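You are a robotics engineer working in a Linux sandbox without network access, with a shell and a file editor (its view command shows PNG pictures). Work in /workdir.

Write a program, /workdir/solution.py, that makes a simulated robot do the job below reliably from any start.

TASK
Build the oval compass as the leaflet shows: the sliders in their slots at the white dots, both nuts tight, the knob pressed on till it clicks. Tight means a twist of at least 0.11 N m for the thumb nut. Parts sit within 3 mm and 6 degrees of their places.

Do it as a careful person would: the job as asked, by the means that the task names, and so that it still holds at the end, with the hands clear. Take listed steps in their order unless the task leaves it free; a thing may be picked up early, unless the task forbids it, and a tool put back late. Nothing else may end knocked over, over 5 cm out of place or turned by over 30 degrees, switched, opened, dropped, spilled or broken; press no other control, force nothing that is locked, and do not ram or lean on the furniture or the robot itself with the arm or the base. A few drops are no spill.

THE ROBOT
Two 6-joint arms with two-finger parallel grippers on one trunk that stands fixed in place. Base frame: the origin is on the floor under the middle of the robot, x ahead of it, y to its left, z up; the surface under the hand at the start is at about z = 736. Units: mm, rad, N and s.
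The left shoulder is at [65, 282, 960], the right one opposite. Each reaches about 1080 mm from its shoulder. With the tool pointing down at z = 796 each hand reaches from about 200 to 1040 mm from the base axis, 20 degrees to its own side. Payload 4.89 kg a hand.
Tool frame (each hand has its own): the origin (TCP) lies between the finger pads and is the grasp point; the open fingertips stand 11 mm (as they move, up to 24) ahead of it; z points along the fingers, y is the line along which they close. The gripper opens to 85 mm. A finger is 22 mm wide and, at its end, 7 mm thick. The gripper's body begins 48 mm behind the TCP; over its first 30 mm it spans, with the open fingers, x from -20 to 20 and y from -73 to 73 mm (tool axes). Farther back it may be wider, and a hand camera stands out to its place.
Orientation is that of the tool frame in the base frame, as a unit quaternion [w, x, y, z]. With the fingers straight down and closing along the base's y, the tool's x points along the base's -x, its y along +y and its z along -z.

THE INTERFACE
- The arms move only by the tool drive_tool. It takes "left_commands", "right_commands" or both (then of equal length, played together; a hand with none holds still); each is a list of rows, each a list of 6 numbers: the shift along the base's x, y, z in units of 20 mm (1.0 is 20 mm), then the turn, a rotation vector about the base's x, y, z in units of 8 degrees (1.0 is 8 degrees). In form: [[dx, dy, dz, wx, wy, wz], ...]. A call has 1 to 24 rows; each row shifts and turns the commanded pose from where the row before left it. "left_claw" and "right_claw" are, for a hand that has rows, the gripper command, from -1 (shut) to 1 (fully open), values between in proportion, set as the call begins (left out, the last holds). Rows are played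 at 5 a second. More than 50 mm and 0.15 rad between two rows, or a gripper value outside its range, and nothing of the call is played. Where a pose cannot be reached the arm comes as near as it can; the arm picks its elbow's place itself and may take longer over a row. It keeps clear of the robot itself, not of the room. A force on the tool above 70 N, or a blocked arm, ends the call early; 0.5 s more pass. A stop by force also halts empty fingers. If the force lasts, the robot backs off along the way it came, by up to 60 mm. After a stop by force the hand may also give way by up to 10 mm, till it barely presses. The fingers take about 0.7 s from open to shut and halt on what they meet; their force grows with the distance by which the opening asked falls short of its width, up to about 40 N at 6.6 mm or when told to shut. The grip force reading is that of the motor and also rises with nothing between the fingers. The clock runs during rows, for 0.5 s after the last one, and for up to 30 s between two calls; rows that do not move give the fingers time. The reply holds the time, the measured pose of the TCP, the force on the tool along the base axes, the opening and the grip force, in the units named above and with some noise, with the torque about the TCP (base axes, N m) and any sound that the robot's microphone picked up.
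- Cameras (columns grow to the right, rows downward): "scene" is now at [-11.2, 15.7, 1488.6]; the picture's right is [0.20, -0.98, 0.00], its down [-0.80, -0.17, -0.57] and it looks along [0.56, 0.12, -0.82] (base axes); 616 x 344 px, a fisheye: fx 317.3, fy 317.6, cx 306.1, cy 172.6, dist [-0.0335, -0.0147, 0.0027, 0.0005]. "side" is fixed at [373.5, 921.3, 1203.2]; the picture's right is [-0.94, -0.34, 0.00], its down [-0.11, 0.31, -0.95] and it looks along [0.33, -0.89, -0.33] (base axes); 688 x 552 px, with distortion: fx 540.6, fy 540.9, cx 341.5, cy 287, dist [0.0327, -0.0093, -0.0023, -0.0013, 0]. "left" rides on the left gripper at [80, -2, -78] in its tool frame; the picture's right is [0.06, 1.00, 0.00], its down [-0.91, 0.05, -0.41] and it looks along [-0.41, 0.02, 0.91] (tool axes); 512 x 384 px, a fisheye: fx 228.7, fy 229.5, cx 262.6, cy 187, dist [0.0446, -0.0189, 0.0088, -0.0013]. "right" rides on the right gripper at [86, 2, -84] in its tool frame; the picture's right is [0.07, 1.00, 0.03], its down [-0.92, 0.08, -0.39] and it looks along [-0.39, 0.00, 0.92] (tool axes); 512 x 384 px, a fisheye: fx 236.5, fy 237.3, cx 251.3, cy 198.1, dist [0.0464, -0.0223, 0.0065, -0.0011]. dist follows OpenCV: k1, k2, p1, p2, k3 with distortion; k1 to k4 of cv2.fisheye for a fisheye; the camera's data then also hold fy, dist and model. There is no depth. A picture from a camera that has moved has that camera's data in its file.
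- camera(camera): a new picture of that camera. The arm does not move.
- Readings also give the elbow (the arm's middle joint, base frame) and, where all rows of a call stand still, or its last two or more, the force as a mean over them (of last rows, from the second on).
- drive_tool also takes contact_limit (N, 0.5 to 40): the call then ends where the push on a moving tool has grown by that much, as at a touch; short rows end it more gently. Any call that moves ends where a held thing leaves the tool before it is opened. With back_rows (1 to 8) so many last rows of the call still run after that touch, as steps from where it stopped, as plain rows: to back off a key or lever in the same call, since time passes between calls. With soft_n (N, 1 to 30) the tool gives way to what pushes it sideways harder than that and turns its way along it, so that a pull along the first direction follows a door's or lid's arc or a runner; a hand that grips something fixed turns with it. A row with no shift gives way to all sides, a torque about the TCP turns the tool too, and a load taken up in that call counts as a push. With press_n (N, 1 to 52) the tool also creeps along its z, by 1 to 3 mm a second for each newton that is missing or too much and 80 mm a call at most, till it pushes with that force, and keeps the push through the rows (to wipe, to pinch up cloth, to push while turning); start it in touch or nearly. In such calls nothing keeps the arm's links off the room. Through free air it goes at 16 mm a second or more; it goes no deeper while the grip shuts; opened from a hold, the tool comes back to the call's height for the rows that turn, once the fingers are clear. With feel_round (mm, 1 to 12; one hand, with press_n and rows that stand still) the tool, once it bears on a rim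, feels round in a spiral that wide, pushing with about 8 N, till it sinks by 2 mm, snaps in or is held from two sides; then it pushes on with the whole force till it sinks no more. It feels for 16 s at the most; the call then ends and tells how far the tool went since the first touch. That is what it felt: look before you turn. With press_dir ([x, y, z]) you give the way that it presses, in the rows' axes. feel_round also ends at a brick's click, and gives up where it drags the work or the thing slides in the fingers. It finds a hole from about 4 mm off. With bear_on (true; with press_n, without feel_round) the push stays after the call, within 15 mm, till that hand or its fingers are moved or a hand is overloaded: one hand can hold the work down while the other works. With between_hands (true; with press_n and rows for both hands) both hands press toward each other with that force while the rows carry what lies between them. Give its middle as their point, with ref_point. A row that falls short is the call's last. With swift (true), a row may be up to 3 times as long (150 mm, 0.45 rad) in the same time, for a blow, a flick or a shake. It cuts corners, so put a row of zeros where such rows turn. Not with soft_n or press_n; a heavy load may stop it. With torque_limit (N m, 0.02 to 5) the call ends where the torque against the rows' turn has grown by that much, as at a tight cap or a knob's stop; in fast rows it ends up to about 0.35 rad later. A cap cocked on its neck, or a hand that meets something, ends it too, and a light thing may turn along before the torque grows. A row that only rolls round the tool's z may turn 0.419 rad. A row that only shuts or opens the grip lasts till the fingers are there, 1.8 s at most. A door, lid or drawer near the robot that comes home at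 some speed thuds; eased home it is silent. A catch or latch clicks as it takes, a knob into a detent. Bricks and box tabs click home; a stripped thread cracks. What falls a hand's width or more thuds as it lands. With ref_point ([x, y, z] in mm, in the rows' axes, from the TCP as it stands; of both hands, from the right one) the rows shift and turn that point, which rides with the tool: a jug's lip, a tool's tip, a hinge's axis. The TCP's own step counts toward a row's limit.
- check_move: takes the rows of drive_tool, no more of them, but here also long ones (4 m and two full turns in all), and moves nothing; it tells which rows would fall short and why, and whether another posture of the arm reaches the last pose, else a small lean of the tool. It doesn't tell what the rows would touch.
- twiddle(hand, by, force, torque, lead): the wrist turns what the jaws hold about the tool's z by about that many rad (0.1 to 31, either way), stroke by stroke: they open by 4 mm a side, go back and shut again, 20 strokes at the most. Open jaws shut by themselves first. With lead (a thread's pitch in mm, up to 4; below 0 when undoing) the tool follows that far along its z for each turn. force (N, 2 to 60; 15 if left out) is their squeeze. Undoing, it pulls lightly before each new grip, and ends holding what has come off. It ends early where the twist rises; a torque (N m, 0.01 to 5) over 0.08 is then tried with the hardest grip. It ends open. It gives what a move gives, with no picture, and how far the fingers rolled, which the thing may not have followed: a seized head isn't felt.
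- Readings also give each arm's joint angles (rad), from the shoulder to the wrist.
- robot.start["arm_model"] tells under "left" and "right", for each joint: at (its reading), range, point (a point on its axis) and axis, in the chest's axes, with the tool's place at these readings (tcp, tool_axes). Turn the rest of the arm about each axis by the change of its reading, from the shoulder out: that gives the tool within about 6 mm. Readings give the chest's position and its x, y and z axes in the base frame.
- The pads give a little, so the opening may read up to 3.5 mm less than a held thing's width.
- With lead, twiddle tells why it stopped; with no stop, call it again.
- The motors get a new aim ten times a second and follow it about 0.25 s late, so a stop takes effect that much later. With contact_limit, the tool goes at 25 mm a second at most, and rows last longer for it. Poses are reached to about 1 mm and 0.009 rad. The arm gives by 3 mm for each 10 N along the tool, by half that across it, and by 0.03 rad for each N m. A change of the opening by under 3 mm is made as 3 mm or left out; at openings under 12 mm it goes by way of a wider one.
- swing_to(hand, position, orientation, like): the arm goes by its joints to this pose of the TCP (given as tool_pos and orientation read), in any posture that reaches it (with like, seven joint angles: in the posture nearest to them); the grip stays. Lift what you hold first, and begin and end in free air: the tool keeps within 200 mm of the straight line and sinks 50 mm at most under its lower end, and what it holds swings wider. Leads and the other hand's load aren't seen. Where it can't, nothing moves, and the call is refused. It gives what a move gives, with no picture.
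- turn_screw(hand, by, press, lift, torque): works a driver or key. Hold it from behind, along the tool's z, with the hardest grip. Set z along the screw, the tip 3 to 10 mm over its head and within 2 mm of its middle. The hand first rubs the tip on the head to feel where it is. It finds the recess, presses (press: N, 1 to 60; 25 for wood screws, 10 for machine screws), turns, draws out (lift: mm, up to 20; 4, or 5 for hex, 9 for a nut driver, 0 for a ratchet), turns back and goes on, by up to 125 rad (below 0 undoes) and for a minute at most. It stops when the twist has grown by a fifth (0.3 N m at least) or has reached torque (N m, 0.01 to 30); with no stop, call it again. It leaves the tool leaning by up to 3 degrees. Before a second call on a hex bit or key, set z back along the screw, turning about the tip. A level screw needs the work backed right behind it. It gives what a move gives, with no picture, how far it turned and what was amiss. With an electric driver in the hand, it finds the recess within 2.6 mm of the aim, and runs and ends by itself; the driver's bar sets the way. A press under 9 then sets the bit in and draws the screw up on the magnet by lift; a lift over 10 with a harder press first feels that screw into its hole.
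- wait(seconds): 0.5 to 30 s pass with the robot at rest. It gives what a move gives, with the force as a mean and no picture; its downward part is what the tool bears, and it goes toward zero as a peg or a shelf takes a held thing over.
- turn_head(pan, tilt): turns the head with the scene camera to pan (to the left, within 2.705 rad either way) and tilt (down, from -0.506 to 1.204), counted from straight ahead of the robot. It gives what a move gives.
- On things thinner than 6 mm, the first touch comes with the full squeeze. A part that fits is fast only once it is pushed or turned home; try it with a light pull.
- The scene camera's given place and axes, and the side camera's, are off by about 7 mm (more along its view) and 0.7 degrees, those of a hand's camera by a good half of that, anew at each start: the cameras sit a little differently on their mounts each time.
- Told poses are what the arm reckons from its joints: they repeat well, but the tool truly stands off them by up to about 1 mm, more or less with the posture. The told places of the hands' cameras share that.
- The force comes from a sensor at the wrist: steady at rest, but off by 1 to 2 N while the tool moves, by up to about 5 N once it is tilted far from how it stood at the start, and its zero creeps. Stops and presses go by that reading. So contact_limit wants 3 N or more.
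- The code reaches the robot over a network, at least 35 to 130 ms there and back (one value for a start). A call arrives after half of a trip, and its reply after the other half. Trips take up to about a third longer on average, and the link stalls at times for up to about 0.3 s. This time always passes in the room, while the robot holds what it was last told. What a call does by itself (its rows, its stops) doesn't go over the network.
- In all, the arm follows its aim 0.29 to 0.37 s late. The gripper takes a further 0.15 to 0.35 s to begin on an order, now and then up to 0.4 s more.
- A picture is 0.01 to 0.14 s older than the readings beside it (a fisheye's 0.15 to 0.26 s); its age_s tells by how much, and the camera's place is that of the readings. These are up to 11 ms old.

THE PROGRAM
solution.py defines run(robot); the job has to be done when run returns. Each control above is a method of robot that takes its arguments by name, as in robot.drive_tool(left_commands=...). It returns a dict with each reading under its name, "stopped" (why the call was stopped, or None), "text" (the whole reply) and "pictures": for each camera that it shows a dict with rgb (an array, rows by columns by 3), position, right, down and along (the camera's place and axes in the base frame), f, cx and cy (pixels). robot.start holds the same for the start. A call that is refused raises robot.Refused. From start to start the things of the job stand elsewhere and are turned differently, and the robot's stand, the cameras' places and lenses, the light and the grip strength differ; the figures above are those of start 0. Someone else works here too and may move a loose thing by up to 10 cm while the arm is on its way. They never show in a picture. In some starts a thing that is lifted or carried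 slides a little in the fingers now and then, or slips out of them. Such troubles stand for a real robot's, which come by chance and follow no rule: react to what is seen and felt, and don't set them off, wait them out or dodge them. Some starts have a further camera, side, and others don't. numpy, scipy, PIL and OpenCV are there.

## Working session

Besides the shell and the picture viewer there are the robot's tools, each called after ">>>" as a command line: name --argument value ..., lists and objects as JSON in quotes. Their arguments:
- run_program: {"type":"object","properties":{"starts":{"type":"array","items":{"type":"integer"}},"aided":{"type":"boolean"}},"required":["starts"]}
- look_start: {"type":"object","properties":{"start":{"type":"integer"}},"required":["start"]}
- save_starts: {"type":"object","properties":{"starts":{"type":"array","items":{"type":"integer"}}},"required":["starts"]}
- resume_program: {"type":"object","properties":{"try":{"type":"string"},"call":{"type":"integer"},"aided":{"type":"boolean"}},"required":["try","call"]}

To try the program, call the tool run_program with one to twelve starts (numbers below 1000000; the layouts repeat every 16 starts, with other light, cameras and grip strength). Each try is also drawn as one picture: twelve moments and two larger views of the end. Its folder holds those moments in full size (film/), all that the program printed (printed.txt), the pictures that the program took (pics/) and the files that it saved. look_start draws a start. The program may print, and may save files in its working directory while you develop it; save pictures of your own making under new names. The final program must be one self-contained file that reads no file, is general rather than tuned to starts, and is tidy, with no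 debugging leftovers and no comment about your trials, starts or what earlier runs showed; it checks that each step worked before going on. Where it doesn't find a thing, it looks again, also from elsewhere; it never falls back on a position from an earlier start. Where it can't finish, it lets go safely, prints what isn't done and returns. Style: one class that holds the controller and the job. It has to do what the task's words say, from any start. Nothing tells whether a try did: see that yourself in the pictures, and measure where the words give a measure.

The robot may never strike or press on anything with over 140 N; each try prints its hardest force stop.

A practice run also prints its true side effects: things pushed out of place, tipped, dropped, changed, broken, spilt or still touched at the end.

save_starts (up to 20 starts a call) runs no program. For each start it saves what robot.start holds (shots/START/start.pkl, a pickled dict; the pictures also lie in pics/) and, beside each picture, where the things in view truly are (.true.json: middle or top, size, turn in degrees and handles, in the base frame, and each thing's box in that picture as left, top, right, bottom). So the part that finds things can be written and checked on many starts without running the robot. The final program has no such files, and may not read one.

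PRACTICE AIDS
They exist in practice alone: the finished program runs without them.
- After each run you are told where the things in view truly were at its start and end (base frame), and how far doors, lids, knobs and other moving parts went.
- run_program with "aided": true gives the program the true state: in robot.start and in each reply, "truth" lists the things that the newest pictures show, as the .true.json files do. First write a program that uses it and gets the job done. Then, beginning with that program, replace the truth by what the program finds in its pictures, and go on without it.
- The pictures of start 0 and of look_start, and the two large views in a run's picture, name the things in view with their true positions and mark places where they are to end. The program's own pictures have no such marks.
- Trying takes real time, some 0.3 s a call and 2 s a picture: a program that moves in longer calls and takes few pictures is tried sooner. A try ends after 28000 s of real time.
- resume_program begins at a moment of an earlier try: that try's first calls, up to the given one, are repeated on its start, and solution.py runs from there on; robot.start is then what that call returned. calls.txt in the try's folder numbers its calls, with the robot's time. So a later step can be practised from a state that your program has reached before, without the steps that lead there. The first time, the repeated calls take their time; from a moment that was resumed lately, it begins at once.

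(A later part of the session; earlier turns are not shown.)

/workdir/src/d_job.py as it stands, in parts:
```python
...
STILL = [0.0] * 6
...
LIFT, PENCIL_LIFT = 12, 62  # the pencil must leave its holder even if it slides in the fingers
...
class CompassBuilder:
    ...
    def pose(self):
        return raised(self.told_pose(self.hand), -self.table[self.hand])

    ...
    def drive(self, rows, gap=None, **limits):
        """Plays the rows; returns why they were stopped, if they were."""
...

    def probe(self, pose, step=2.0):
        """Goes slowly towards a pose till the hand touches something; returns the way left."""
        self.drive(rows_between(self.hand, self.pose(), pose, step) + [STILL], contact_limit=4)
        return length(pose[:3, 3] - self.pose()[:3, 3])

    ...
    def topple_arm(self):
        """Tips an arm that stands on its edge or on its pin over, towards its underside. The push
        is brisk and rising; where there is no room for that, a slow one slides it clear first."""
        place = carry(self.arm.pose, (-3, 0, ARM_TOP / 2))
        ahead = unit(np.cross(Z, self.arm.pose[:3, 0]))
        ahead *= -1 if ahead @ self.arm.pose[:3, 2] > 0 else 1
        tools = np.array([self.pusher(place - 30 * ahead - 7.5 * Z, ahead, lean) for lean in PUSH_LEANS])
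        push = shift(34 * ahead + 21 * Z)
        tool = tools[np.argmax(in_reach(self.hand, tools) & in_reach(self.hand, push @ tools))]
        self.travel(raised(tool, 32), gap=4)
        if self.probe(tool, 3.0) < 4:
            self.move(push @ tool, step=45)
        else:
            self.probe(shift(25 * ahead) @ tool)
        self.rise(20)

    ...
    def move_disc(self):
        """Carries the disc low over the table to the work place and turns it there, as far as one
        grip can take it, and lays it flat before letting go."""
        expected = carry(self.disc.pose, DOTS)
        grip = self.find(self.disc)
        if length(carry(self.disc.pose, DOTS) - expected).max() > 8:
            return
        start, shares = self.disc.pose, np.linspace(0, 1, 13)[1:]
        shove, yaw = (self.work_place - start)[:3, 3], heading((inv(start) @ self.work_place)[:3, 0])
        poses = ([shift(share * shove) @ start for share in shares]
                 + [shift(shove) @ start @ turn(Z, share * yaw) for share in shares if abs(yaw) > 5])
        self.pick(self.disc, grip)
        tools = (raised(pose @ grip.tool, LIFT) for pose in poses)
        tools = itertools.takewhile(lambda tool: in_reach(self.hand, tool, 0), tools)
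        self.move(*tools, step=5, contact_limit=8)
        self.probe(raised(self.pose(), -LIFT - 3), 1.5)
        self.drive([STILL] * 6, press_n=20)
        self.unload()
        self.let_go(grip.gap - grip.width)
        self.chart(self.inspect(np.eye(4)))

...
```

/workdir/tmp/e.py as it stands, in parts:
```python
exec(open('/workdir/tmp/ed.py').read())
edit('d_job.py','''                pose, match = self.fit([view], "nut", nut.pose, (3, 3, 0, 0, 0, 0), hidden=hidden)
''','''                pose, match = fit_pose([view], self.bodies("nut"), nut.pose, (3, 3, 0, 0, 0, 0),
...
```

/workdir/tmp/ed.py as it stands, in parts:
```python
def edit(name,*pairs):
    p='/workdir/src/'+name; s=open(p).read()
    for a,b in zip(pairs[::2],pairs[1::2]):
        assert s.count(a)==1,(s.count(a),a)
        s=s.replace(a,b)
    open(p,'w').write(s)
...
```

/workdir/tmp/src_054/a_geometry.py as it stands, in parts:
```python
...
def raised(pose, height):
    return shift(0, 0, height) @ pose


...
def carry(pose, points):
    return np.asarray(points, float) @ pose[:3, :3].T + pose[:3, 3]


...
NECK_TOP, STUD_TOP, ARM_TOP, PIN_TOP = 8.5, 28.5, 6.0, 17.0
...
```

```bash
cd /workdir && grep -n -i "force" runs/061_start372/log.txt | grep -v "changed by" | cut -c1-260 | head; grep -n "stopped" runs/061_start372/log.txt | grep -v "the force on the tool changed" | cut -c1-260 | head -20; tmp/lg 061_start372 192 235 'fit |align|see_disc|probe|sight|snap' 190 | head -50
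```

```text
61: 61   134    drive 6 None {'press_n': 20} <[669.  127.3  29.7] h-159.9 t178.6> F [-0.1, 1.2, 1.6] M -0.01 gap 46.7 stopped in row 6 (left hand): the force on the tool passed its limit a 
61: 61   134    drive 6 None {'press_n': 20} <[669.  127.3  29.7] h-159.9 t178.6> F [-0.1, 1.2, 1.6] M -0.01 gap 46.7 stopped in row 6 (left hand): the force on the tool passed its limit a 
242:197   417   drive 29 None {} <[817.  168.9  35.5] h143.0 t179.9> F [0.3, -0.1, 0.2] M 0.02 gap 0.0 stopped in row 12 (left hand): the held thing left the tool; the comma 
345:276   598    drive 15 19.4 {'press_n': 8, 'torque_limit': 0.1} <[645.3  86.6  50.4] h31.2 t179.8> F [-0.4, -0.4, 0.7] M 0.03 gap 23.2 stopped in row 15 (left hand): the torque grew by the amount asked; th 
411:352   763    drive 15 19.4 {'press_n': 8, 'torque_limit': 0.1} <[689.1  72.2  50.2] h19.7 t179.8> F [0.1, -0.2, 0.5] M -0.01 gap 22.8 stopped in row 15 (left hand): the torque grew by the amount asked; th 
192 403 measure (arm, (v55, v56), (sight(0.90 [683. 263. 8.]), sight(0.90 [683. 263. 8.]))) -> True arm <[684.7 263.3 0.] h-69.9 t0.0>
192 403 choose_grip (arm, <[709. 66.7 15.4] h-17.1 t0.0>, 6) -> (left, grip(lean 0 cost 1.5 direct True at [-9.3 0. 1.4])) 
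194 411 drive 10 c4 <[681.6 271.7 25.6] h110.1 t179.8> F [-0.1, -0.8, 0.0] M 0.06 gap 32.7 
195 412 drive 2 0 {} <[681.6 271.8 25.7] h110.1 t179.8> F [-0.1, -0.8, 0.0] M 0.05 gap 20.5 
195 412 grasp (arm, grip(lean 0 cost 1.5 direct True at [-9. 0. 1.7])) -> None 
197 417 drive 29 None {} <[817. 168.9 35.5] h143.0 t179.9> F [0.3, -0.1, 0.2] M 0.02 gap 0.0 the held thing left the tool; the comma 
197 417 fit_arm () RAISED the arm left the fingers
199 420 recover () -> None 
203 427 measure (arm, (v57, v58), (sight(0.92 [814. 170. 8.]), sight(0.93 [814. 169. 8.]))) -> True arm <[816.1 170.2 0.] h-44.6 t0.0>
203 427 choose_grip (arm, None, 6) -> (left, grip(lean 0 cost 1.5 direct False at [-9.3 0. 1.4])) 
203 427 set_aside (arm) -> None 
205 431 see_slider (v59, slider, <[0. -40. 8.] h-90.0 t0.0>) -> True slider <[644.8 87. 7.4] h-159.7 t0.0>(0.49, 0.45) disc h-69.5
205 431 fit_slider (0) -> None 
207 433 see_slider (v60, slider, <[30. 0. 8.] h0.0 t0.0>) -> True slider <[689. 73.1 7.4] h-70.0 t0.0>(0.49, 0.50) disc h-69.5
207 433 fit_slider (1) -> None 
211 440 measure (arm, (v61, v62), (sight(0.89 [814. 169. 8.]), sight(0.93 [814. 169. 8.]))) -> True arm <[816. 170.1 0.] h-44.6 t0.0>
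211 440 choose_grip (arm, <[709.1 66.9 15.4] h-17.2 t0.0>, 6) -> (left, grip(lean 0 cost 1.5 direct True at [-9.3 0. 1.4])) 
213 448 drive 10 c4 <[809.3 176.6 24.9] h135.3 t179.8> F [0.0, -0.4, 0.1] M 0.04 gap 32.7 
214 449 drive 2 0 {} <[809.3 176.6 24.9] h135.3 t179.7> F [0.0, -0.4, 0.8] M 0.05 gap 20.5 
214 449 grasp (arm, grip(lean 0 cost 1.5 direct True at [-9.4 0. 0.9])) -> None 
217 455 see_held (v63) -> None arm <[740.6 68.5 55.8] h-17.2 t0.4>
219 460 drive 6 c4 <[699.4 70.4 62.3] h162.9 t179.6> F [0.0, -0.7, -0.2] M 0.04 gap 20.5 
223 469 drive 21 c4 <[699.9 69.9 40.5] h163.0 t179.6> F [-0.2, -0.6, 1.5] M 0.05 gap 20.5 TOUCH
223 469 insert (<[699.5 69.9 39.7] h163.1 t180.0>, 18.61) -> True 
227 476 see_arm (v64) -> True arm <[708.6 67.1 15.2] h-17.0 t0.6>(0.24, 0.47) disc h-69.2
227 476 true_up () -> None 
227 476 fit_arm () -> None 
231 484 measure (nut, (v65, v66), (sight(0.97 [756. -50. 7.]), sight(0.98 [756. -50. 7.]))) -> True nut <[755.7 -49.7 -0.] h168.2 t0.0>
231 484 choose_grip (nut, <[644.2 86.8 27.1] h-17.0 t0.0>, 6) -> (left, grip(lean 0 cost 0.0 direct True at [0. 0. 4.5])) 
233 490 drive 9 c4 <[756.5 -49.4 28.7] h153.3 t179.7> F [0.3, -0.3, 0.2] M 0.05 gap 34.6 
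234 492 drive 2 0 {} <[756.5 -49.4 28.6] h153.3 t179.7> F [0.2, -0.3, 0.2] M 0.04 gap 23.2 
234 492 grasp (nut, grip(lean 0 cost 0.0 direct True at [0.6 0. 4.6])) -> None 
```

```bash
cd /workdir && tmp/lg 061_start372 50 70 'fit |sight|snap' 220; sed -n 56,64p runs/061_start372/calls.txt | cut -c1-400; grep -h "press_n': 20}" runs/06*/log.txt runs/05[34]*/log.txt | grep "gap [45]" | sed -E 's/ +/ /g' | cut -c1-150
```

```text
 50 103 see_disc (v19) -> True disc <[929.2 183.5 0.] h-69.4 t0.0>
 50 103 choose_grip (disc, None, 6) -> (left, grip(lean 0 cost 0.0 direct False at [-29.3 0. 6.7])) 
 53 110 align (<[918.9 210.8 52.7] h-159.4 t180.0>) -> None off 0.40
 54 112 drive 9 c4 <[919.1 210.8 30.7] h-159.3 t179.8> F [0.3, -0.2, 0.7] M 0.02 gap 52.8 
 54 112 probe (<[918.9 210.8 30.7] h-159.4 t180.0>, 3.00) -> 0.25 
 55 114 drive 2 0 {} <[919.2 210.8 30.8] h-159.3 t179.7> F [0.4, -0.3, 0.5] M 0.04 gap 46.7 
 55 114 grasp (disc, grip(lean 0 cost 0.0 direct False at [-29.3 0.3 6.8])) -> None 
 59 130 drive 62 None {'contact_limit': 8} <[667.5 126.8 42.2] h-159.4 t179.9> F [-0.2, 0.0, -1.4] M 0.01 gap 46.7 
 60 132 drive 11 c4 <[667.5 126.7 32.7] h-159.4 t179.8> F [-0.1, -0.7, -0.4] M 0.02 gap 46.7 TOUCH
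 60 132 probe (<[667.5 126.8 27.2] h-159.4 t179.9>, 1.50) -> 5.50 
 61 134 drive 6 None {'press_n': 20} <[669. 127.3 29.7] h-159.9 t178.6> F [-0.1, 1.2, 1.6] M -0.01 gap 46.7 the force on the tool passed its limit a 
 66 141 see_disc (v20) -> True disc <[678.4 99.6 0.] h-69.9 t0.0>
 66 141 move_disc () -> None 
 66 141 best_work_place () -> <[678.4 99.6 0.] h-69.9 t0.0> 
56 115.7 s drive_tool
57 121.1 s drive_tool
58 126.6 s drive_tool
59 130.0 s drive_tool
60 132.5 s drive_tool
61 134.5 s drive_tool
62 135.3 s drive_tool
63 136.8 s drive_tool
64 138.4 s drive_tool
 49 110 drive 6 None {'press_n': 20} <[712.5 28.2 30.2] h169.1 t179.0> F [-4.1, 0.0, 17.1] M -0.32 gap 48.5 
 61 134 drive 6 None {'press_n': 20} <[669. 127.3 29.7] h-159.9 t178.6> F [-0.1, 1.2, 1.6] M -0.01 gap 46.7 stopped in row 6 (left hand): the force on
 62 140 drive 6 None {'press_n': 20} <[624. 112.9 31.4] h110.8 t179.7> F [-5.0, -0.7, 17.1] M -0.05 gap 52.0 
 51 116 drive 6 None {'press_n': 20} <[714.4 50.5 30.8] h-149.3 t179.8> F [-5.3, -3.6, 17.4] M -0.15 gap 47.3 
 74 170 drive 6 None {'press_n': 20} <[676.8 66. 32.1] h-122.4 t179.8> F [-6.0, 3.3, 20.2] M -0.02 gap 53.6 
 74 174 drive 6 None {'press_n': 20} <[623.6 93. 32.3] h167.6 t179.7> F [-6.1, 1.5, 18.1] M -0.01 gap 52.0 
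 74 170 drive 6 None {'press_n': 20} <[656.7 110.6 31.7] h175.9 t179.7> F [-5.0, 2.8, 18.1] M 0.13 gap 53.3 
 49 110 drive 6 None {'press_n': 20} <[710.4 30.8 30.8] h169.2 t179.7> F [-5.4, 0.3, 16.5] M 0.06 gap 48.4 
 62 140 drive 6 None {'press_n': 20} <[667.3 126.6 31.1] h-159.3 t179.8> F [-5.9, 3.0, 19.5] M -0.03 gap 46.7 
 48 110 drive 6 None {'press_n': 20} <[648.4 94.7 29.9] h165.7 t178.8> F [-1.8, -1.9, 14.0] M -0.23 gap 49.2 
 83 195 drive 6 None {'press_n': 20} <[636.4 83.3 32.3] h168.4 t179.7> F [-6.0, 2.6, 19.2] M 0.0 gap 54.0 
 58 132 drive 6 None {'press_n': 20} <[564.9 72.9 31.3] h152.0 t179.7> F [-5.4, 0.8, 16.4] M -0.1 gap 48.0 
 60 145 drive 6 None {'press_n': 20} <[550.4 188.1 29.9] h112.8 t178.1> F [-9.9, 0.2, 21.1] M 0.33 gap 52.4 
 60 137 drive 6 None {'press_n': 20} <[623.9 112.4 32.3] h110.7 t179.7> F [-1.8, 1.4, 16.9] M -0.05 gap 52.0 
 51 117 drive 6 None {'press_n': 20} <[714.7 50.9 30.2] h-149.0 t179.4> F [-4.2, -1.6, 17.9] M -0.44 gap 47.1 
 62 145 drive 6 None {'press_n': 20} <[631.9 100.9 31.1] h135.2 t179.4> F [-4.9, -2.5, 15.2] M 0.09 gap 53.3 
 63 147 drive 6 None {'press_n': 20} <[572.9 164.4 31.2] h113.3 t179.6> F [-12.7, -0.7, 32.7] M -0.24 gap 52.4 
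 84 200 drive 6 None {'press_n': 20} <[623.8 112.6 31.8] h111.0 t179.8> F [-6.3, 1.9, 18.3] M -0.01 gap 52.0 
 51 116 drive 6 None {'press_n': 20} <[715.7 52. 31. ] h-148.9 t179.8> F [-5.5, -3.8, 17.7] M -0.01 gap 47.5 
 72 172 drive 6 None {'press_n': 20} <[677.2 67.7 31.3] h-122.5 t179.7> F [-6.5, 2.4, 14.7] M 0.06 gap 53.7 
 72 171 drive 6 None {'press_n': 20} <[623.8 93.6 31.8] h167.5 t179.5> F [-5.5, 4.6, 17.4] M -0.04 gap 52.0 
 71 168 drive 6 None {'press_n': 20} <[656.9 110.8 31.2] h175.9 t180.0> F [-5.8, 2.3, 19.9] M 0.16 gap 53.2 
 47 107 drive 6 None {'press_n': 20} <[709.5 28.5 30. ] h170.5 t178.7> F [-2.9, -3.2, 13.6] M -0.21 gap 48.5 
 59 132 drive 6 None {'press_n': 20} <[667.3 126.7 31.1] h-159.5 t180.0> F [-4.6, 1.4, 17.1] M -0.08 gap 46.7 
 49 106 drive 6 None {'press_n': 20} <[647.8 94.3 30.8] h165.3 t179.9> F [-6.1, 1.6, 17.3] M -0.14 gap 49.2 
 76 172 drive 6 None {'press_n': 20} <[664.4 82.1 30.8] h168.9 t178.6> F [-4.1, 2.7, 18.9] M -0.27 gap 54.0 
 62 142 drive 6 None {'press_n': 20} <[715. -54.2 31.8] h151.4 t179.7> F [-6.3, -2.8, 19.4] M -0.05 gap 51.9 
 61 141 drive 6 None {'press_n': 20} <[681.4 26.1 31.3] h133.2 t179.7> F [-5.8, 3.0, 18.8] M -0.01 gap 52.5 
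 48 107 drive 6 None {'press_n': 20} <[516.1 148.6 31.1] h151.9 t179.9> F [-4.8, 1.6, 17.9] M 0.06 gap 47.9 
 49 109 drive 6 None {'press_n': 20} <[713.3 77.8 30.5] h163.9 t179.6> F [-6.1, 2.7, 18.6] M -0.03 gap 48.1 
 61 140 drive 6 None {'press_n': 20} <[631.6 101.8 31.8] h135.2 t179.8> F [-5.2, 2.7, 17.7] M -0.09 gap 53.6 
 64 154 drive 6 None {'press_n': 20} <[574. 164.8 32.1] h111.6 t179.6> F [-5.3, 1.6, 18.6] M -0.13 gap 52.3 
```

```bash
cd /workdir && cat > tmp/e1.py <<'EOF'
exec(open('/workdir/tmp/ed.py').read())
edit('d_job.py','''    def probe(self, pose, step=2.0):''','''    def probe(self, pose, step=2.0, force=4):''',
'''+ [STILL], contact_limit=4)''','''+ [STILL], contact_limit=force)''',
'''        self.probe(raised(self.pose(), -LIFT - 3), 1.5)
        self.drive([STILL] * 6, press_n=20)
''','''        self.probe(raised(self.pose(), -LIFT - 7), 1.5, force=18)
''',
'''        place = carry(self.arm.pose, (-3, 0, ARM_TOP / 2))
''','''        place = carry(self.arm.pose, (-3, 0, ARM_TOP / 2)) - 7.5 * Z
''','place - 30 * ahead - 7.5 * Z','place - 30 * ahead')
EOF
python tmp/e1.py; ./mk.sh && awk 'length>104' src/[a-d]*.py; grep -h "press_n" runs/061*/log.txt runs/05[34]*/log.txt | python -c "
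import sys,re,collections
d=collections.defaultdict(list)
for l in sys.stdin:
    k=re.search(r'\{.*\}',l).group(0); f=eval(re.search(r'F (\[.*?\])',l).group(1)); d[k].append(round(sum(x*x for x in f)**.5))
for k,v in d.items(): print(k,len(v),sorted(v)[-6:])
"
```

```text
1994 solution.py
{'press_n': 20} 68 [21, 21, 21, 21, 23, 35]
{'press_n': 8} 37 [10, 10, 11, 11, 13, 13]
{'press_n': 8, 'torque_limit': 0.1} 508 [10, 10, 10, 10, 11, 11]
{'press_n': 15} 72 [16, 16, 17, 17, 17, 17]
{'press_n': 8, 'feel_round': 4} 7 [2, 5, 8, 9, 9, 11]
{'press_n': 30} 16 [30, 31, 31, 31, 31, 31]
```

>>> run_program --starts '[391,392,393,394,395,396,397,398,399,400,401,402]'

```text
start 391: the program ran to its end; ended at 912 s after 409 calls; force stops 0; side effects: none; picture: runs/062_start391/film.png
truly, at the start (base frame, mm): slotted disc middle [881.0, -47.0, 748.0], turned 151.0 degrees; stud slider middle [840.0, -321.0, 755.0], turned -75.0 degrees; stud slider middle [661.0, -180.0, 755.0], turned -137.0 degrees; drawing arm middle [771.0, 12.0, 758.0], turned 152.0 degrees; collared pencil middle [949.0, -315.0, 794.0], turned -83.0 degrees; thumb nut middle [836.0, -230.0, 747.0], turned -112.0 degrees; thumb nut middle [1005.0, -148.0, 747.0], turned 57.0 degrees; guide knob middle [888.0, -315.0, 749.0], turned -86.0 degrees; set case middle [754.0, -603.0, 745.0], turned -89.0 degrees; stem cap middle [835.0, 284.0, 767.0], turned -114.0 degrees; pencil holder middle [949.0, -315.0, 758.0], turned -83.0 degrees; stem cap middle [849.0, 317.0, 767.0], turned -114.0 degrees
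truly, at the end (base frame, mm): slotted disc middle [730.0, -27.0, 748.0], turned 152.0 degrees; stud slider middle [703.0, -13.0, 763.0], turned -31.0 degrees; stud slider middle [749.0, 9.0, 763.0], turned -119.0 degrees; drawing arm middle [681.0, -23.0, 765.0], turned -155.0 degrees; collared pencil middle [614.0, -55.0, 779.0], turned -34.0 degrees; thumb nut middle [703.0, -13.0, 771.0], turned 53.0 degrees; thumb nut middle [749.0, 9.0, 771.0], turned -152.0 degrees; guide knob middle [665.0, -31.0, 775.0], turned -59.0 degrees; set case middle [754.0, -603.0, 745.0], turned -89.0 degrees; set case middle [725.0, -702.0, 745.0], turned -81.0 degrees
The compass is built.
views 76 real 931 cpu 33

start 392: the program ran to its end; ended at 878 s after 391 calls; force stops 0; side effects: none; picture: runs/062_start392/film.png
truly, at the start (base frame, mm): slotted disc middle [846.0, 107.0, 743.0], turned -137.0 degrees; stud slider middle [869.0, -54.0, 750.0], turned 35.0 degrees; stud slider middle [699.0, -215.0, 750.0], turned 33.0 degrees; drawing arm middle [750.0, 104.0, 747.0], turned -77.0 degrees; collared pencil middle [928.0, -157.0, 790.0], turned -78.0 degrees; thumb nut middle [772.0, -56.0, 742.0], turned 144.0 degrees; thumb nut middle [802.0, -182.0, 742.0], turned -51.0 degrees; guide knob middle [588.0, 65.0, 744.0], turned 87.0 degrees; set case middle [650.0, -448.0, 740.0], turned -84.0 degrees; set case middle [662.0, -549.0, 740.0], turned -95.0 degrees; case lid middle [873.0, -487.0, 742.0], turned -94.0 degrees
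truly, at the end (base frame, mm): slotted disc middle [705.0, 49.0, 743.0], turned -136.0 degrees; stud slider middle [677.0, 78.0, 758.0], turned -48.0 degrees; stud slider middle [684.0, 27.0, 758.0], turned 41.0 degrees; drawing arm middle [686.0, 3.0, 761.0], turned -83.0 degrees; collared pencil middle [695.0, -72.0, 775.0], turned -71.0 degrees; thumb nut middle [677.0, 78.0, 766.0], turned 112.0 degrees; thumb nut middle [684.0, 27.0, 766.0], turned -57.0 degrees; guide knob middle [689.0, -15.0, 770.0], turned 136.0 degrees; set case middle [662.0, -549.0, 740.0], turned -95.0 degrees; set case middle [650.0, -448.0, 740.0], turned -84.0 degrees; stem cap middle [691.0, 479.0, 762.0], turned -131.0 degrees; stem cap middle [714.0, 506.0, 762.0], turned -131.0 degrees; stem cap middle [724.0, 450.0, 762.0], turned -131.0 degrees; peg block middle [731.0, 492.0, 747.0], turned -131.0 degrees; stem cap middle [748.0, 477.0, 762.0], turned -131.0 degrees
The compass is built.
views 73 real 894 cpu 32

start 393: the program ran to its end; ended at 874 s after 383 calls; force stops 0; side effects: none; picture: runs/062_start393/film.png
truly, at the start (base frame, mm): slotted disc middle [499.0, 215.0, 752.0], turned 152.0 degrees; stud slider middle [671.0, 161.0, 758.0], turned -10.0 degrees; stud slider middle [797.0, 106.0, 758.0], turned 165.0 degrees; drawing arm middle [852.0, 235.0, 753.0], turned -70.0 degrees; collared pencil middle [844.0, 54.0, 795.0], turned -71.0 degrees; thumb nut middle [524.0, 69.0, 751.0], turned -105.0 degrees; thumb nut middle [705.0, 3.0, 751.0], turned -104.0 degrees; guide knob middle [640.0, 218.0, 753.0], turned 5.0 degrees; arm rest middle [662.0, 413.0, 753.0], turned -82.0 degrees; stem cap middle [597.0, 577.0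, 772.0], turned -88.0 degrees; stem cap middle [553.0, 575.0, 772.0], turned -88.0 degrees; lead tube middle [801.0, 571.0, 784.0], turned -134.0 degrees; lead tube middle [771.0, 600.0, 784.0], turned -134.0 degrees; stem cap middle [596.0, 613.0, 772.0], turned -88.0 degrees; set case middle [685.0, -339.0, 750.0], turned -84.0 degrees; stem cap middle [552.0, 611.0, 772.0], turned -88.0 degrees
truly, at the end (base frame, mm): slotted disc middle [559.0, 151.0, 752.0], turned 150.0 degrees; stud slider middle [577.0, 184.0, 766.0], turned 60.0 degrees; stud slider middle [533.0, 166.0, 766.0], turned 147.0 degrees; drawing arm middle [513.0, 157.0, 768.0], turned -156.0 degrees; collared pencil middle [450.0, 130.0, 781.0], turned -97.0 degrees; thumb nut middle [577.0, 184.0, 773.0], turned -94.0 degrees; thumb nut middle [533.0, 166.0, 773.0], turned -158.0 degrees; guide knob middle [498.0, 150.0, 777.0], turned 159.0 degrees; stem cap middle [553.0, 575.0, 772.0], turned -88.0 degrees; stem cap middle [552.0, 611.0, 772.0], turned -88.0 degrees; stem cap middle [551.0, 647.0, 772.0], turned -88.0 degrees; stem cap middle [597.0, 577.0, 772.0], turned -88.0 degrees; stem cap middle [596.0, 613.0, 772.0], turned -88.0 degrees; peg block middle [574.0, 612.0, 757.0], turned -88.0 degrees; stem cap middle [595.0, 649.0, 772.0], turned -88.0 degrees; arm rest middle [662.0, 413.0, 753.0], turned -82.0 degrees
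second slider: the slider left the fingers
The compass is built.
views 76 real 899 cpu 30

start 394: the program ran to its end; ended at 896 s after 405 calls; force stops 0; side effects: none; picture: runs/062_start394/film.png
truly, at the start (base frame, mm): slotted disc middle [820.0, 2.0, 750.0], turned -106.0 degrees; stud slider middle [758.0, -121.0, 756.0], turned -167.0 degrees; stud slider middle [757.0, -229.0, 756.0], turned -90.0 degrees; drawing arm middle [775.0, 212.0, 750.0], turned 152.0 degrees; collared pencil middle [834.0, -122.0, 793.0], turned -103.0 degrees; thumb nut middle [572.0, -34.0, 749.0], turned 83.0 degrees; thumb nut middle [655.0, -34.0, 749.0], turned 163.0 degrees; guide knob middle [636.0, -85.0, 751.0], turned -173.0 degrees; set case middle [640.0, -448.0, 747.0], turned -93.0 degrees; set case middle [590.0, -562.0, 747.0], turned -86.0 degrees; pencil holder middle [834.0, -122.0, 759.0], turned -103.0 degrees
truly, at the end (base frame, mm): slotted disc middle [678.0, 76.0, 750.0], turned -103.0 degrees; stud slider middle [640.0, 85.0, 763.0], turned 167.0 degrees; stud slider middle [672.0, 48.0, 763.0], turned -103.0 degrees; drawing arm middle [686.0, 32.0, 766.0], turned -50.0 degrees; collared pencil middle [730.0, -22.0, 779.0], turned -95.0 degrees; thumb nut middle [672.0, 48.0, 771.0], turned -178.0 degrees; thumb nut middle [640.0, 85.0, 771.0], turned -48.0 degrees; guide knob middle [696.0, 19.0, 775.0], turned 22.0 degrees; set case middle [590.0, -562.0, 747.0], turned -86.0 degrees; stem cap middle [669.0, 550.0, 769.0], turned -92.0 degrees; stem cap middle [668.0, 514.0, 769.0], turned -92.0 degrees; stem cap middle [666.0, 478.0, 769.0], turned -92.0 degrees; set case middle [640.0, -448.0, 747.0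], turned -93.0 degrees; peg block middle [690.0, 513.0, 754.0], turned -92.0 degrees; stem cap middle [713.0, 548.0, 769.0], turned -92.0 degrees; stem cap middle [711.0, 512.0, 769.0], turned -92.0 degrees
arm: the jaws did not close on the arm
The compass is built.
views 77 real 916 cpu 32

start 395: the program ran to its end; ended at 924 s after 396 calls; force stops 0; side effects: none; picture: runs/062_start395/film.png
truly, at the start (base frame, mm): slotted disc middle [814.0, 137.0, 749.0], turned -135.0 degrees; stud slider middle [774.0, -172.0, 755.0], turned -129.0 degrees; stud slider middle [588.0, -128.0, 755.0], turned 103.0 degrees; drawing arm middle [769.0, -5.0, 754.0], turned -92.0 degrees; collared pencil middle [938.0, -41.0, 796.0], turned -109.0 degrees; thumb nut middle [730.0, -16.0, 748.0], turned -155.0 degrees; thumb nut middle [843.0, -72.0, 748.0], turned -149.0 degrees; guide knob middle [584.0, 19.0, 750.0], turned 52.0 degrees; arm rest middle [802.0, 364.0, 749.0], turned -93.0 degrees; stem cap middle [627.0, 476.0, 767.0], turned -123.0 degrees; lead tube middle [776.0, 482.0, 778.0], turned -31.0 degrees; lead tube middle [813.0, 460.0, 778.0], turned -31.0 degrees; stem cap middle [647.0, 506.0, 767.0], turned -123.0 degrees; stem cap middle [590.0, 500.0, 767.0], turned -123.0 degrees; stem cap middle [666.0, 536.0, 767.0], turned -123.0 degrees; stem cap middle [610.0, 530.0, 767.0], turned -123.0 degrees
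truly, at the end (base frame, mm): slotted disc middle [651.0, 125.0, 749.0], turned -138.0 degrees; stud slider middle [622.0, 156.0, 764.0], turned 131.0 degrees; stud slider middle [628.0, 103.0, 764.0], turned 40.0 degrees; drawing arm middle [630.0, 79.0, 766.0], turned -84.0 degrees; collared pencil middle [638.0, 2.0, 781.0], turned -99.0 degrees; thumb nut middle [622.0, 156.0, 772.0], turned 165.0 degrees; thumb nut middle [628.0, 103.0, 772.0], turned -179.0 degrees; guide knob middle [632.0, 60.0, 776.0], turned 87.0 degrees; stem cap middle [590.0, 500.0, 767.0], turned -123.0 degrees; stem cap middle [610.0, 530.0, 767.0], turned -123.0 degrees; stem cap middle [630.0, 560.0, 767.0], turned -123.0 degrees; stem cap middle [627.0, 476.0, 767.0], turned -123.0 degrees; stem cap middle [647.0, 506.0, 767.0], turned -123.0 degrees; peg block middle [628.0, 518.0, 752.0], turned -123.0 degrees; stem cap middle [666.0, 536.0, 767.0], turned -123.0 degrees; lead tube middle [776.0, 482.0, 778.0], turned -31.0 degrees
The compass is built.
views 74 real 962 cpu 32

start 396: the program ran to its end; ended at 958 s after 443 calls; force stops 0; side effects: none; picture: runs/062_start396/film.png
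truly, at the start (base frame, mm): slotted disc middle [891.0, 87.0, 740.0], turned -39.0 degrees; stud slider middle [674.0, 38.0, 746.0], turned -86.0 degrees; stud slider middle [789.0, -214.0, 746.0], turned -49.0 degrees; drawing arm middle [830.0, 21.0, 752.0], turned -117.0 degrees; collared pencil middle [874.0, -156.0, 786.0], turned -89.0 degrees; thumb nut middle [634.0, -53.0, 739.0], turned -54.0 degrees; thumb nut middle [867.0, -262.0, 739.0], turned 83.0 degrees; guide knob middle [687.0, -54.0, 741.0], turned 55.0 degrees; stem cap middle [662.0, 398.0, 758.0], turned -46.0 degrees; set case middle [710.0, -479.0, 736.0], turned -85.0 degrees; stem cap middle [637.0, 424.0, 758.0], turned -46.0 degrees; arm rest middle [775.0, 314.0, 740.0], turned -98.0 degrees; stem cap middle [612.0, 450.0, 758.0], turned -46.0 degrees; stem cap middle [694.0, 429.0, 758.0], turned -46.0 degrees; peg block middle [653.0, 439.0, 743.0], turned -46.0 degrees; pencil holder middle [874.0, -156.0, 750.0], turned -89.0 degrees
truly, at the end (base frame, mm): slotted disc middle [602.0, 176.0, 740.0], turned -69.0 degrees; stud slider middle [564.0, 162.0, 755.0], turned 20.0 degrees; stud slider middle [614.0, 147.0, 754.0], turned 109.0 degrees; drawing arm middle [637.0, 140.0, 757.0], turned -16.0 degrees; collared pencil middle [709.0, 119.0, 771.0], turned -78.0 degrees; thumb nut middle [564.0, 162.0, 763.0], turned 176.0 degrees; thumb nut middle [614.0, 147.0, 762.0], turned -62.0 degrees; guide knob middle [654.0, 135.0, 767.0], turned 162.0 degrees; stem cap middle [612.0, 450.0, 758.0], turned -46.0 degrees; stem cap middle [644.0, 481.0, 758.0], turned -46.0 degrees; stem cap middle [637.0, 424.0, 758.0], turned -46.0 degrees; stem cap middle [669.0, 455.0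, 758.0], turned -46.0 degrees; peg block middle [653.0, 439.0, 743.0], turned -46.0 degrees; stem cap middle [662.0, 398.0, 758.0], turned -46.0 degrees; stem cap middle [694.0, 429.0, 758.0], turned -46.0 degrees; set case middle [710.0, -479.0, 736.0], turned -85.0 degrees
first slider: the jaws did not close on the slider
The compass is built.
views 80 real 951 cpu 33

start 397: the program ran to its end; ended at 924 s after 410 calls; force stops 0; side effects: none; picture: runs/062_start397/film.png
truly, at the start (base frame, mm): slotted disc middle [762.0, 190.0, 753.0], turned -39.0 degrees; stud slider middle [601.0, 20.0, 760.0], turned -4.0 degrees; stud slider middle [761.0, -82.0, 760.0], turned -89.0 degrees; drawing arm middle [847.0, 231.0, 765.0], turned -2.0 degrees; collared pencil middle [881.0, -13.0, 800.0], turned -83.0 degrees; thumb nut middle [953.0, 149.0, 752.0], turned -89.0 degrees; thumb nut middle [800.0, -133.0, 752.0], turned -13.0 degrees; guide knob middle [782.0, 33.0, 754.0], turned -4.0 degrees; set case middle [811.0, -345.0, 750.0], turned -91.0 degrees; set case middle [792.0, -455.0, 750.0], turned -82.0 degrees; stem cap middle [716.0, 512.0, 772.0], turned -61.0 degrees; stem cap middle [699.0, 544.0, 772.0], turned -61.0 degrees; pencil holder middle [881.0, -13.0, 763.0], turned -83.0 degrees; stem cap middle [682.0, 575.0, 772.0], turned -61.0 degrees; stem cap middle [755.0, 533.0, 772.0], turned -61.0 degrees; peg block middle [718.0, 554.0, 757.0], turned -61.0 degrees
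truly, at the end (base frame, mm): slotted disc middle [653.0, 129.0, 753.0], turned -63.0 degrees; stud slider middle [617.0, 110.0, 768.0], turned 27.0 degrees; stud slider middle [668.0, 102.0, 768.0], turned -64.0 degrees; drawing arm middle [691.0, 97.0, 770.0], turned -10.0 degrees; collared pencil middle [765.0, 83.0, 784.0], turned -78.0 degrees; thumb nut middle [617.0, 110.0, 776.0], turned 9.0 degrees; thumb nut middle [668.0, 102.0, 776.0], turned 129.0 degrees; guide knob middle [709.0, 94.0, 780.0], turned -44.0 degrees; stem cap middle [682.0, 575.0, 772.0], turned -61.0 degrees; stem cap middle [699.0, 544.0, 772.0], turned -61.0 degrees; stem cap middle [716.0, 512.0, 772.0], turned -61.0 degrees; stem cap middle [720.0, 596.0, 772.0], turned -61.0 degrees; peg block middle [718.0, 554.0, 757.0], turned -61.0 degrees; stem cap middle [738.0, 565.0, 772.0], turned -61.0 degrees; stem cap middle [755.0, 533.0, 772.0], turned -61.0 degrees; set case middle [792.0, -455.0, 750.0], turned -82.0 degrees
The compass is built.
views 77 real 956 cpu 33

start 398: the program ran to its end; ended at 775 s after 350 calls; force stops 0; side effects: none; picture: runs/062_start398/film.png
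truly, at the start (base frame, mm): slotted disc middle [583.0, 25.0, 754.0], turned -14.0 degrees; stud slider middle [664.0, -72.0, 760.0], turned 120.0 degrees; stud slider middle [718.0, -104.0, 760.0], turned 63.0 degrees; drawing arm middle [877.0, -11.0, 754.0], turned -1.0 degrees; collared pencil middle [915.0, -150.0, 798.0], turned -62.0 degrees; thumb nut middle [789.0, -125.0, 753.0], turned 100.0 degrees; thumb nut middle [633.0, -127.0, 753.0], turned 60.0 degrees; guide knob middle [735.0, 24.0, 758.0], turned -68.0 degrees; set case middle [654.0, -465.0, 751.0], turned -100.0 degrees; arm rest middle [803.0, 227.0, 755.0], turned -108.0 degrees; stem cap middle [713.0, 425.0, 773.0], turned -125.0 degrees; stem cap middle [677.0, 450.0, 773.0], turned -125.0 degrees; stem cap middle [733.0, 454.0, 773.0], turned -125.0 degrees; set case middle [649.0, -576.0, 751.0], turned -85.0 degrees; stem cap middle [697.0, 480.0, 773.0], turned -125.0 degrees; peg block middle [715.0, 467.0, 758.0], turned -125.0 degrees
truly, at the end (base frame, mm): slotted disc middle [583.0, 24.0, 754.0], turned -13.0 degrees; stud slider middle [574.0, -14.0, 768.0], turned -103.0 degrees; stud slider middle [612.0, 18.0, 768.0], turned -13.0 degrees; drawing arm middle [630.0, 33.0, 770.0], turned 41.0 degrees; collared pencil middle [684.0, 80.0, 784.0], turned -34.0 degrees; thumb nut middle [612.0, 18.0, 775.0], turned -128.0 degrees; thumb nut middle [574.0, -14.0, 775.0], turned -151.0 degrees; guide knob middle [643.0, 45.0, 780.0], turned -54.0 degrees; set case middle [649.0, -576.0, 751.0], turned -85.0 degrees; set case middle [654.0, -465.0, 751.0], turned -100.0 degrees; stem cap middle [713.0, 425.0, 773.0], turned -125.0 degrees; peg block middle [715.0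, 467.0, 758.0], turned -125.0 degrees
The compass is built.
views 68 real 808 cpu 27

start 399: the program ran to its end; ended at 1019 s after 443 calls; force stops 0; side effects: none; picture: runs/062_start399/film.png
truly, at the start (base frame, mm): slotted disc middle [785.0, -11.0, 746.0], turned -29.0 degrees; stud slider middle [643.0, -165.0, 751.0], turned 97.0 degrees; stud slider middle [670.0, -97.0, 751.0], turned 126.0 degrees; drawing arm middle [679.0, 205.0, 758.0], turned 116.0 degrees; collared pencil middle [909.0, -201.0, 788.0], turned -79.0 degrees; thumb nut middle [653.0, -43.0, 745.0], turned -26.0 degrees; thumb nut middle [626.0, 51.0, 745.0], turned -140.0 degrees; guide knob middle [738.0, -197.0, 746.0], turned -44.0 degrees; arm rest middle [704.0, 222.0, 747.0], turned -123.0 degrees; stem cap middle [655.0, 396.0, 765.0], turned -87.0 degrees; stem cap middle [611.0, 394.0, 765.0], turned -87.0 degrees; stem cap middle [653.0, 432.0, 765.0], turned -87.0 degrees; stem cap middle [609.0, 430.0, 765.0], turned -87.0 degrees; peg block middle [631.0, 431.0, 750.0], turned -87.0 degrees; stem cap middle [651.0, 468.0, 765.0], turned -87.0 degrees; stem cap middle [607.0, 466.0, 765.0], turned -87.0 degrees
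truly, at the end (base frame, mm): slotted disc middle [732.0, 24.0, 746.0], turned -61.0 degrees; stud slider middle [747.0, -2.0, 759.0], turned 117.0 degrees; stud slider middle [700.0, 5.0, 759.0], turned -152.0 degrees; drawing arm middle [768.0, -5.0, 761.0], turned -8.0 degrees; collared pencil middle [836.0, -14.0, 774.0], turned -111.0 degrees; thumb nut middle [700.0, 5.0, 766.0], turned -119.0 degrees; thumb nut middle [747.0, -2.0, 766.0], turned 160.0 degrees; guide knob middle [784.0, -7.0, 770.0], turned 175.0 degrees; stem cap middle [607.0, 466.0, 765.0], turned -87.0 degrees; stem cap middle [609.0, 430.0, 765.0], turned -87.0 degrees; stem cap middle [651.0, 468.0, 765.0], turned -87.0 degrees; stem cap middle [611.0, 394.0, 765.0], turned -87.0 degrees; stem cap middle [653.0, 432.0, 765.0], turned -87.0 degrees; set case middle [652.0, -520.0, 743.0], turned -91.0 degrees; peg block middle [631.0, 431.0, 750.0], turned -87.0 degrees; stem cap middle [655.0, 396.0, 765.0], turned -87.0 degrees
pencil: the pencil left the fingers
pencil: the pencil left the fingers
The compass is built.
views 83 real 1014 cpu 33

start 400: the program ran to its end; ended at 1422 s after 597 calls; force stops 0; side effects: none; picture: runs/062_start400/film.png
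truly, at the start (base frame, mm): slotted disc middle [915.0, 199.0, 744.0], turned -2.0 degrees; stud slider middle [778.0, 159.0, 751.0], turned -134.0 degrees; stud slider middle [506.0, 56.0, 751.0], turned 107.0 degrees; drawing arm middle [604.0, 100.0, 745.0], turned -100.0 degrees; collared pencil middle [904.0, 25.0, 792.0], turned -118.0 degrees; thumb nut middle [817.0, -25.0, 743.0], turned 115.0 degrees; thumb nut middle [631.0, -87.0, 743.0], turned -121.0 degrees; guide knob middle [686.0, 127.0, 745.0], turned -164.0 degrees; set case middle [725.0, -381.0, 740.0], turned -89.0 degrees; stem cap middle [719.0, 476.0, 762.0], turned -87.0 degrees; set case middle [717.0, -488.0, 740.0], turned -89.0 degrees; arm rest middle [786.0, 323.0, 744.0], turned -80.0 degrees; stem cap middle [717.0, 512.0, 762.0], turned -87.0 degrees; stem cap middle [763.0, 478.0, 762.0], turned -87.0 degrees; case lid middle [918.0, -396.0, 743.0], turned -91.0 degrees; stem cap middle [715.0, 548.0, 762.0], turned -87.0 degrees
truly, at the end (base frame, mm): slotted disc middle [703.0, 47.0, 744.0], turned 63.0 degrees; stud slider middle [740.0, 28.0, 759.0], turned 153.0 degrees; stud slider middle [717.0, 76.0, 759.0], turned 63.0 degrees; drawing arm middle [706.0, 98.0, 762.0], turned 116.0 degrees; collared pencil middle [672.0, 168.0, 776.0], turned -108.0 degrees; thumb nut middle [740.0, 28.0, 768.0], turned -118.0 degrees; thumb nut middle [717.0, 76.0, 767.0], turned 18.0 degrees; guide knob middle [698.0, 115.0, 772.0], turned 39.0 degrees; stem cap middle [715.0, 548.0, 762.0], turned -87.0 degrees; stem cap middle [717.0, 512.0, 762.0], turned -87.0 degrees; stem cap middle [719.0, 476.0, 762.0], turned -87.0 degrees; set case middle [717.0, -488.0, 740.0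], turned -89.0 degrees; peg block middle [739.0, 513.0, 747.0], turned -87.0 degrees; stem cap middle [759.0, 550.0, 762.0], turned -87.0 degrees; stem cap middle [761.0, 514.0, 762.0], turned -87.0 degrees; stem cap middle [763.0, 478.0, 762.0], turned -87.0 degrees
disc: the jaws did not close on the knob
disc: a move ended early: out of reach
disc: a move ended early: out of reach
disc: a move ended early: out of reach
disc: a move ended early: out of reach
disc: a move ended early: out of reach
disc: a move ended early: out of reach
disc: a move ended early: out of reach
disc: a move ended early: out of reach
disc: a move ended early: out of reach
The compass is built.
views 121 real 1333 cpu 54

start 401: the program ran to its end; ended at 940 s after 419 calls; force stops 0; side effects: none; picture: runs/062_start401/film.png
truly, at the start (base frame, mm): slotted disc middle [811.0, 299.0, 745.0], turned 167.0 degrees; stud slider middle [670.0, 244.0, 751.0], turned 150.0 degrees; stud slider middle [674.0, -80.0, 751.0], turned 0.0 degrees; drawing arm middle [611.0, 103.0, 745.0], turned -84.0 degrees; collared pencil middle [931.0, 15.0, 791.0], turned -58.0 degrees; thumb nut middle [730.0, 70.0, 744.0], turned -17.0 degrees; thumb nut middle [898.0, 117.0, 744.0], turned 171.0 degrees; guide knob middle [787.0, 79.0, 746.0], turned -45.0 degrees; stem cap middle [622.0, 541.0, 763.0], turned -84.0 degrees; stem cap middle [666.0, 545.0, 763.0], turned -84.0 degrees; arm rest middle [683.0, 425.0, 745.0], turned -53.0 degrees; stem cap middle [618.0, 576.0, 763.0], turned -84.0 degrees; stem cap middle [662.0, 581.0, 763.0], turned -84.0 degrees; stem cap middle [615.0, 612.0, 763.0], turned -84.0 degrees; peg block middle [640.0, 579.0, 748.0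], turned -84.0 degrees; stem cap middle [658.0, 617.0, 763.0], turned -84.0 degrees
truly, at the end (base frame, mm): slotted disc middle [591.0, 206.0, 745.0], turned -176.0 degrees; stud slider middle [587.0, 247.0, 759.0], turned -84.0 degrees; stud slider middle [561.0, 203.0, 759.0], turned 1.0 degrees; drawing arm middle [548.0, 183.0, 762.0], turned -122.0 degrees; collared pencil middle [507.0, 120.0, 776.0], turned -75.0 degrees; thumb nut middle [561.0, 203.0, 767.0], turned -175.0 degrees; thumb nut middle [587.0, 247.0, 767.0], turned 13.0 degrees; guide knob middle [538.0, 168.0, 772.0], turned 72.0 degrees; stem cap middle [622.0, 541.0, 763.0], turned -84.0 degrees; stem cap middle [618.0, 576.0, 763.0], turned -84.0 degrees; stem cap middle [615.0, 612.0, 763.0], turned -84.0 degrees; stem cap middle [666.0, 545.0, 763.0], turned -84.0 degrees; stem cap middle [662.0, 581.0, 763.0], turned -84.0 degrees; peg block middle [640.0, 579.0, 748.0], turned -84.0 degrees; stem cap middle [658.0, 617.0, 763.0], turned -84.0 degrees; arm rest middle [683.0, 425.0, 745.0], turned -53.0 degrees
The compass is built.
views 79 real 910 cpu 33

start 402: the program ran to its end; ended at 1014 s after 474 calls; force stops 0; side effects: none; picture: runs/062_start402/film.png
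truly, at the start (base frame, mm): slotted disc middle [912.0, 114.0, 755.0], turned -94.0 degrees; stud slider middle [769.0, -45.0, 761.0], turned 61.0 degrees; stud slider middle [711.0, -157.0, 761.0], turned 137.0 degrees; drawing arm middle [662.0, 82.0, 755.0], turned -150.0 degrees; collared pencil middle [1048.0, -105.0, 802.0], turned -90.0 degrees; thumb nut middle [807.0, -86.0, 754.0], turned 167.0 degrees; thumb nut middle [902.0, -179.0, 754.0], turned -63.0 degrees; guide knob middle [788.0, 30.0, 756.0], turned 55.0 degrees; set case middle [726.0, -456.0, 751.0], turned -100.0 degrees; set case middle [740.0, -563.0, 751.0], turned -93.0 degrees; stem cap middle [790.0, 419.0, 773.0], turned -56.0 degrees; stem cap middle [770.0, 449.0, 773.0], turned -56.0 degrees; case lid middle [936.0, -458.0, 754.0], turned -90.0 degrees; arm rest middle [849.0, 299.0, 756.0], turned -83.0 degrees; stem cap middle [750.0, 479.0, 773.0], turned -56.0 degrees; peg block middle [788.0, 461.0, 758.0], turned -56.0 degrees
truly, at the end (base frame, mm): slotted disc middle [628.0, 112.0, 755.0], turned -85.0 degrees; stud slider middle [586.0, 109.0, 770.0], turned 4.0 degrees; stud slider middle [631.0, 81.0, 770.0], turned -89.0 degrees; drawing arm middle [651.0, 68.0, 772.0], turned -32.0 degrees; collared pencil middle [717.0, 28.0, 787.0], turned -95.0 degrees; thumb nut middle [586.0, 109.0, 778.0], turned 147.0 degrees; thumb nut middle [631.0, 81.0, 778.0], turned -96.0 degrees; guide knob middle [667.0, 58.0, 782.0], turned -54.0 degrees; stem cap middle [750.0, 479.0, 773.0], turned -56.0 degrees; set case middle [726.0, -456.0, 751.0], turned -100.0 degrees; set case middle [740.0, -563.0, 751.0], turned -93.0 degrees; stem cap middle [770.0, 449.0,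 773.0], turned -56.0 degrees; stem cap middle [787.0, 503.0, 773.0], turned -56.0 degrees; stem cap middle [790.0, 419.0, 773.0], turned -56.0 degrees; peg block middle [788.0, 461.0, 758.0], turned -56.0 degrees; stem cap middle [807.0, 473.0, 773.0], turned -56.0 degrees
disc: the disc left the fingers
knob: the jaws did not close on the knob
knob: the knob left the fingers
The compass is built.
views 85 real 1006 cpu 34
```

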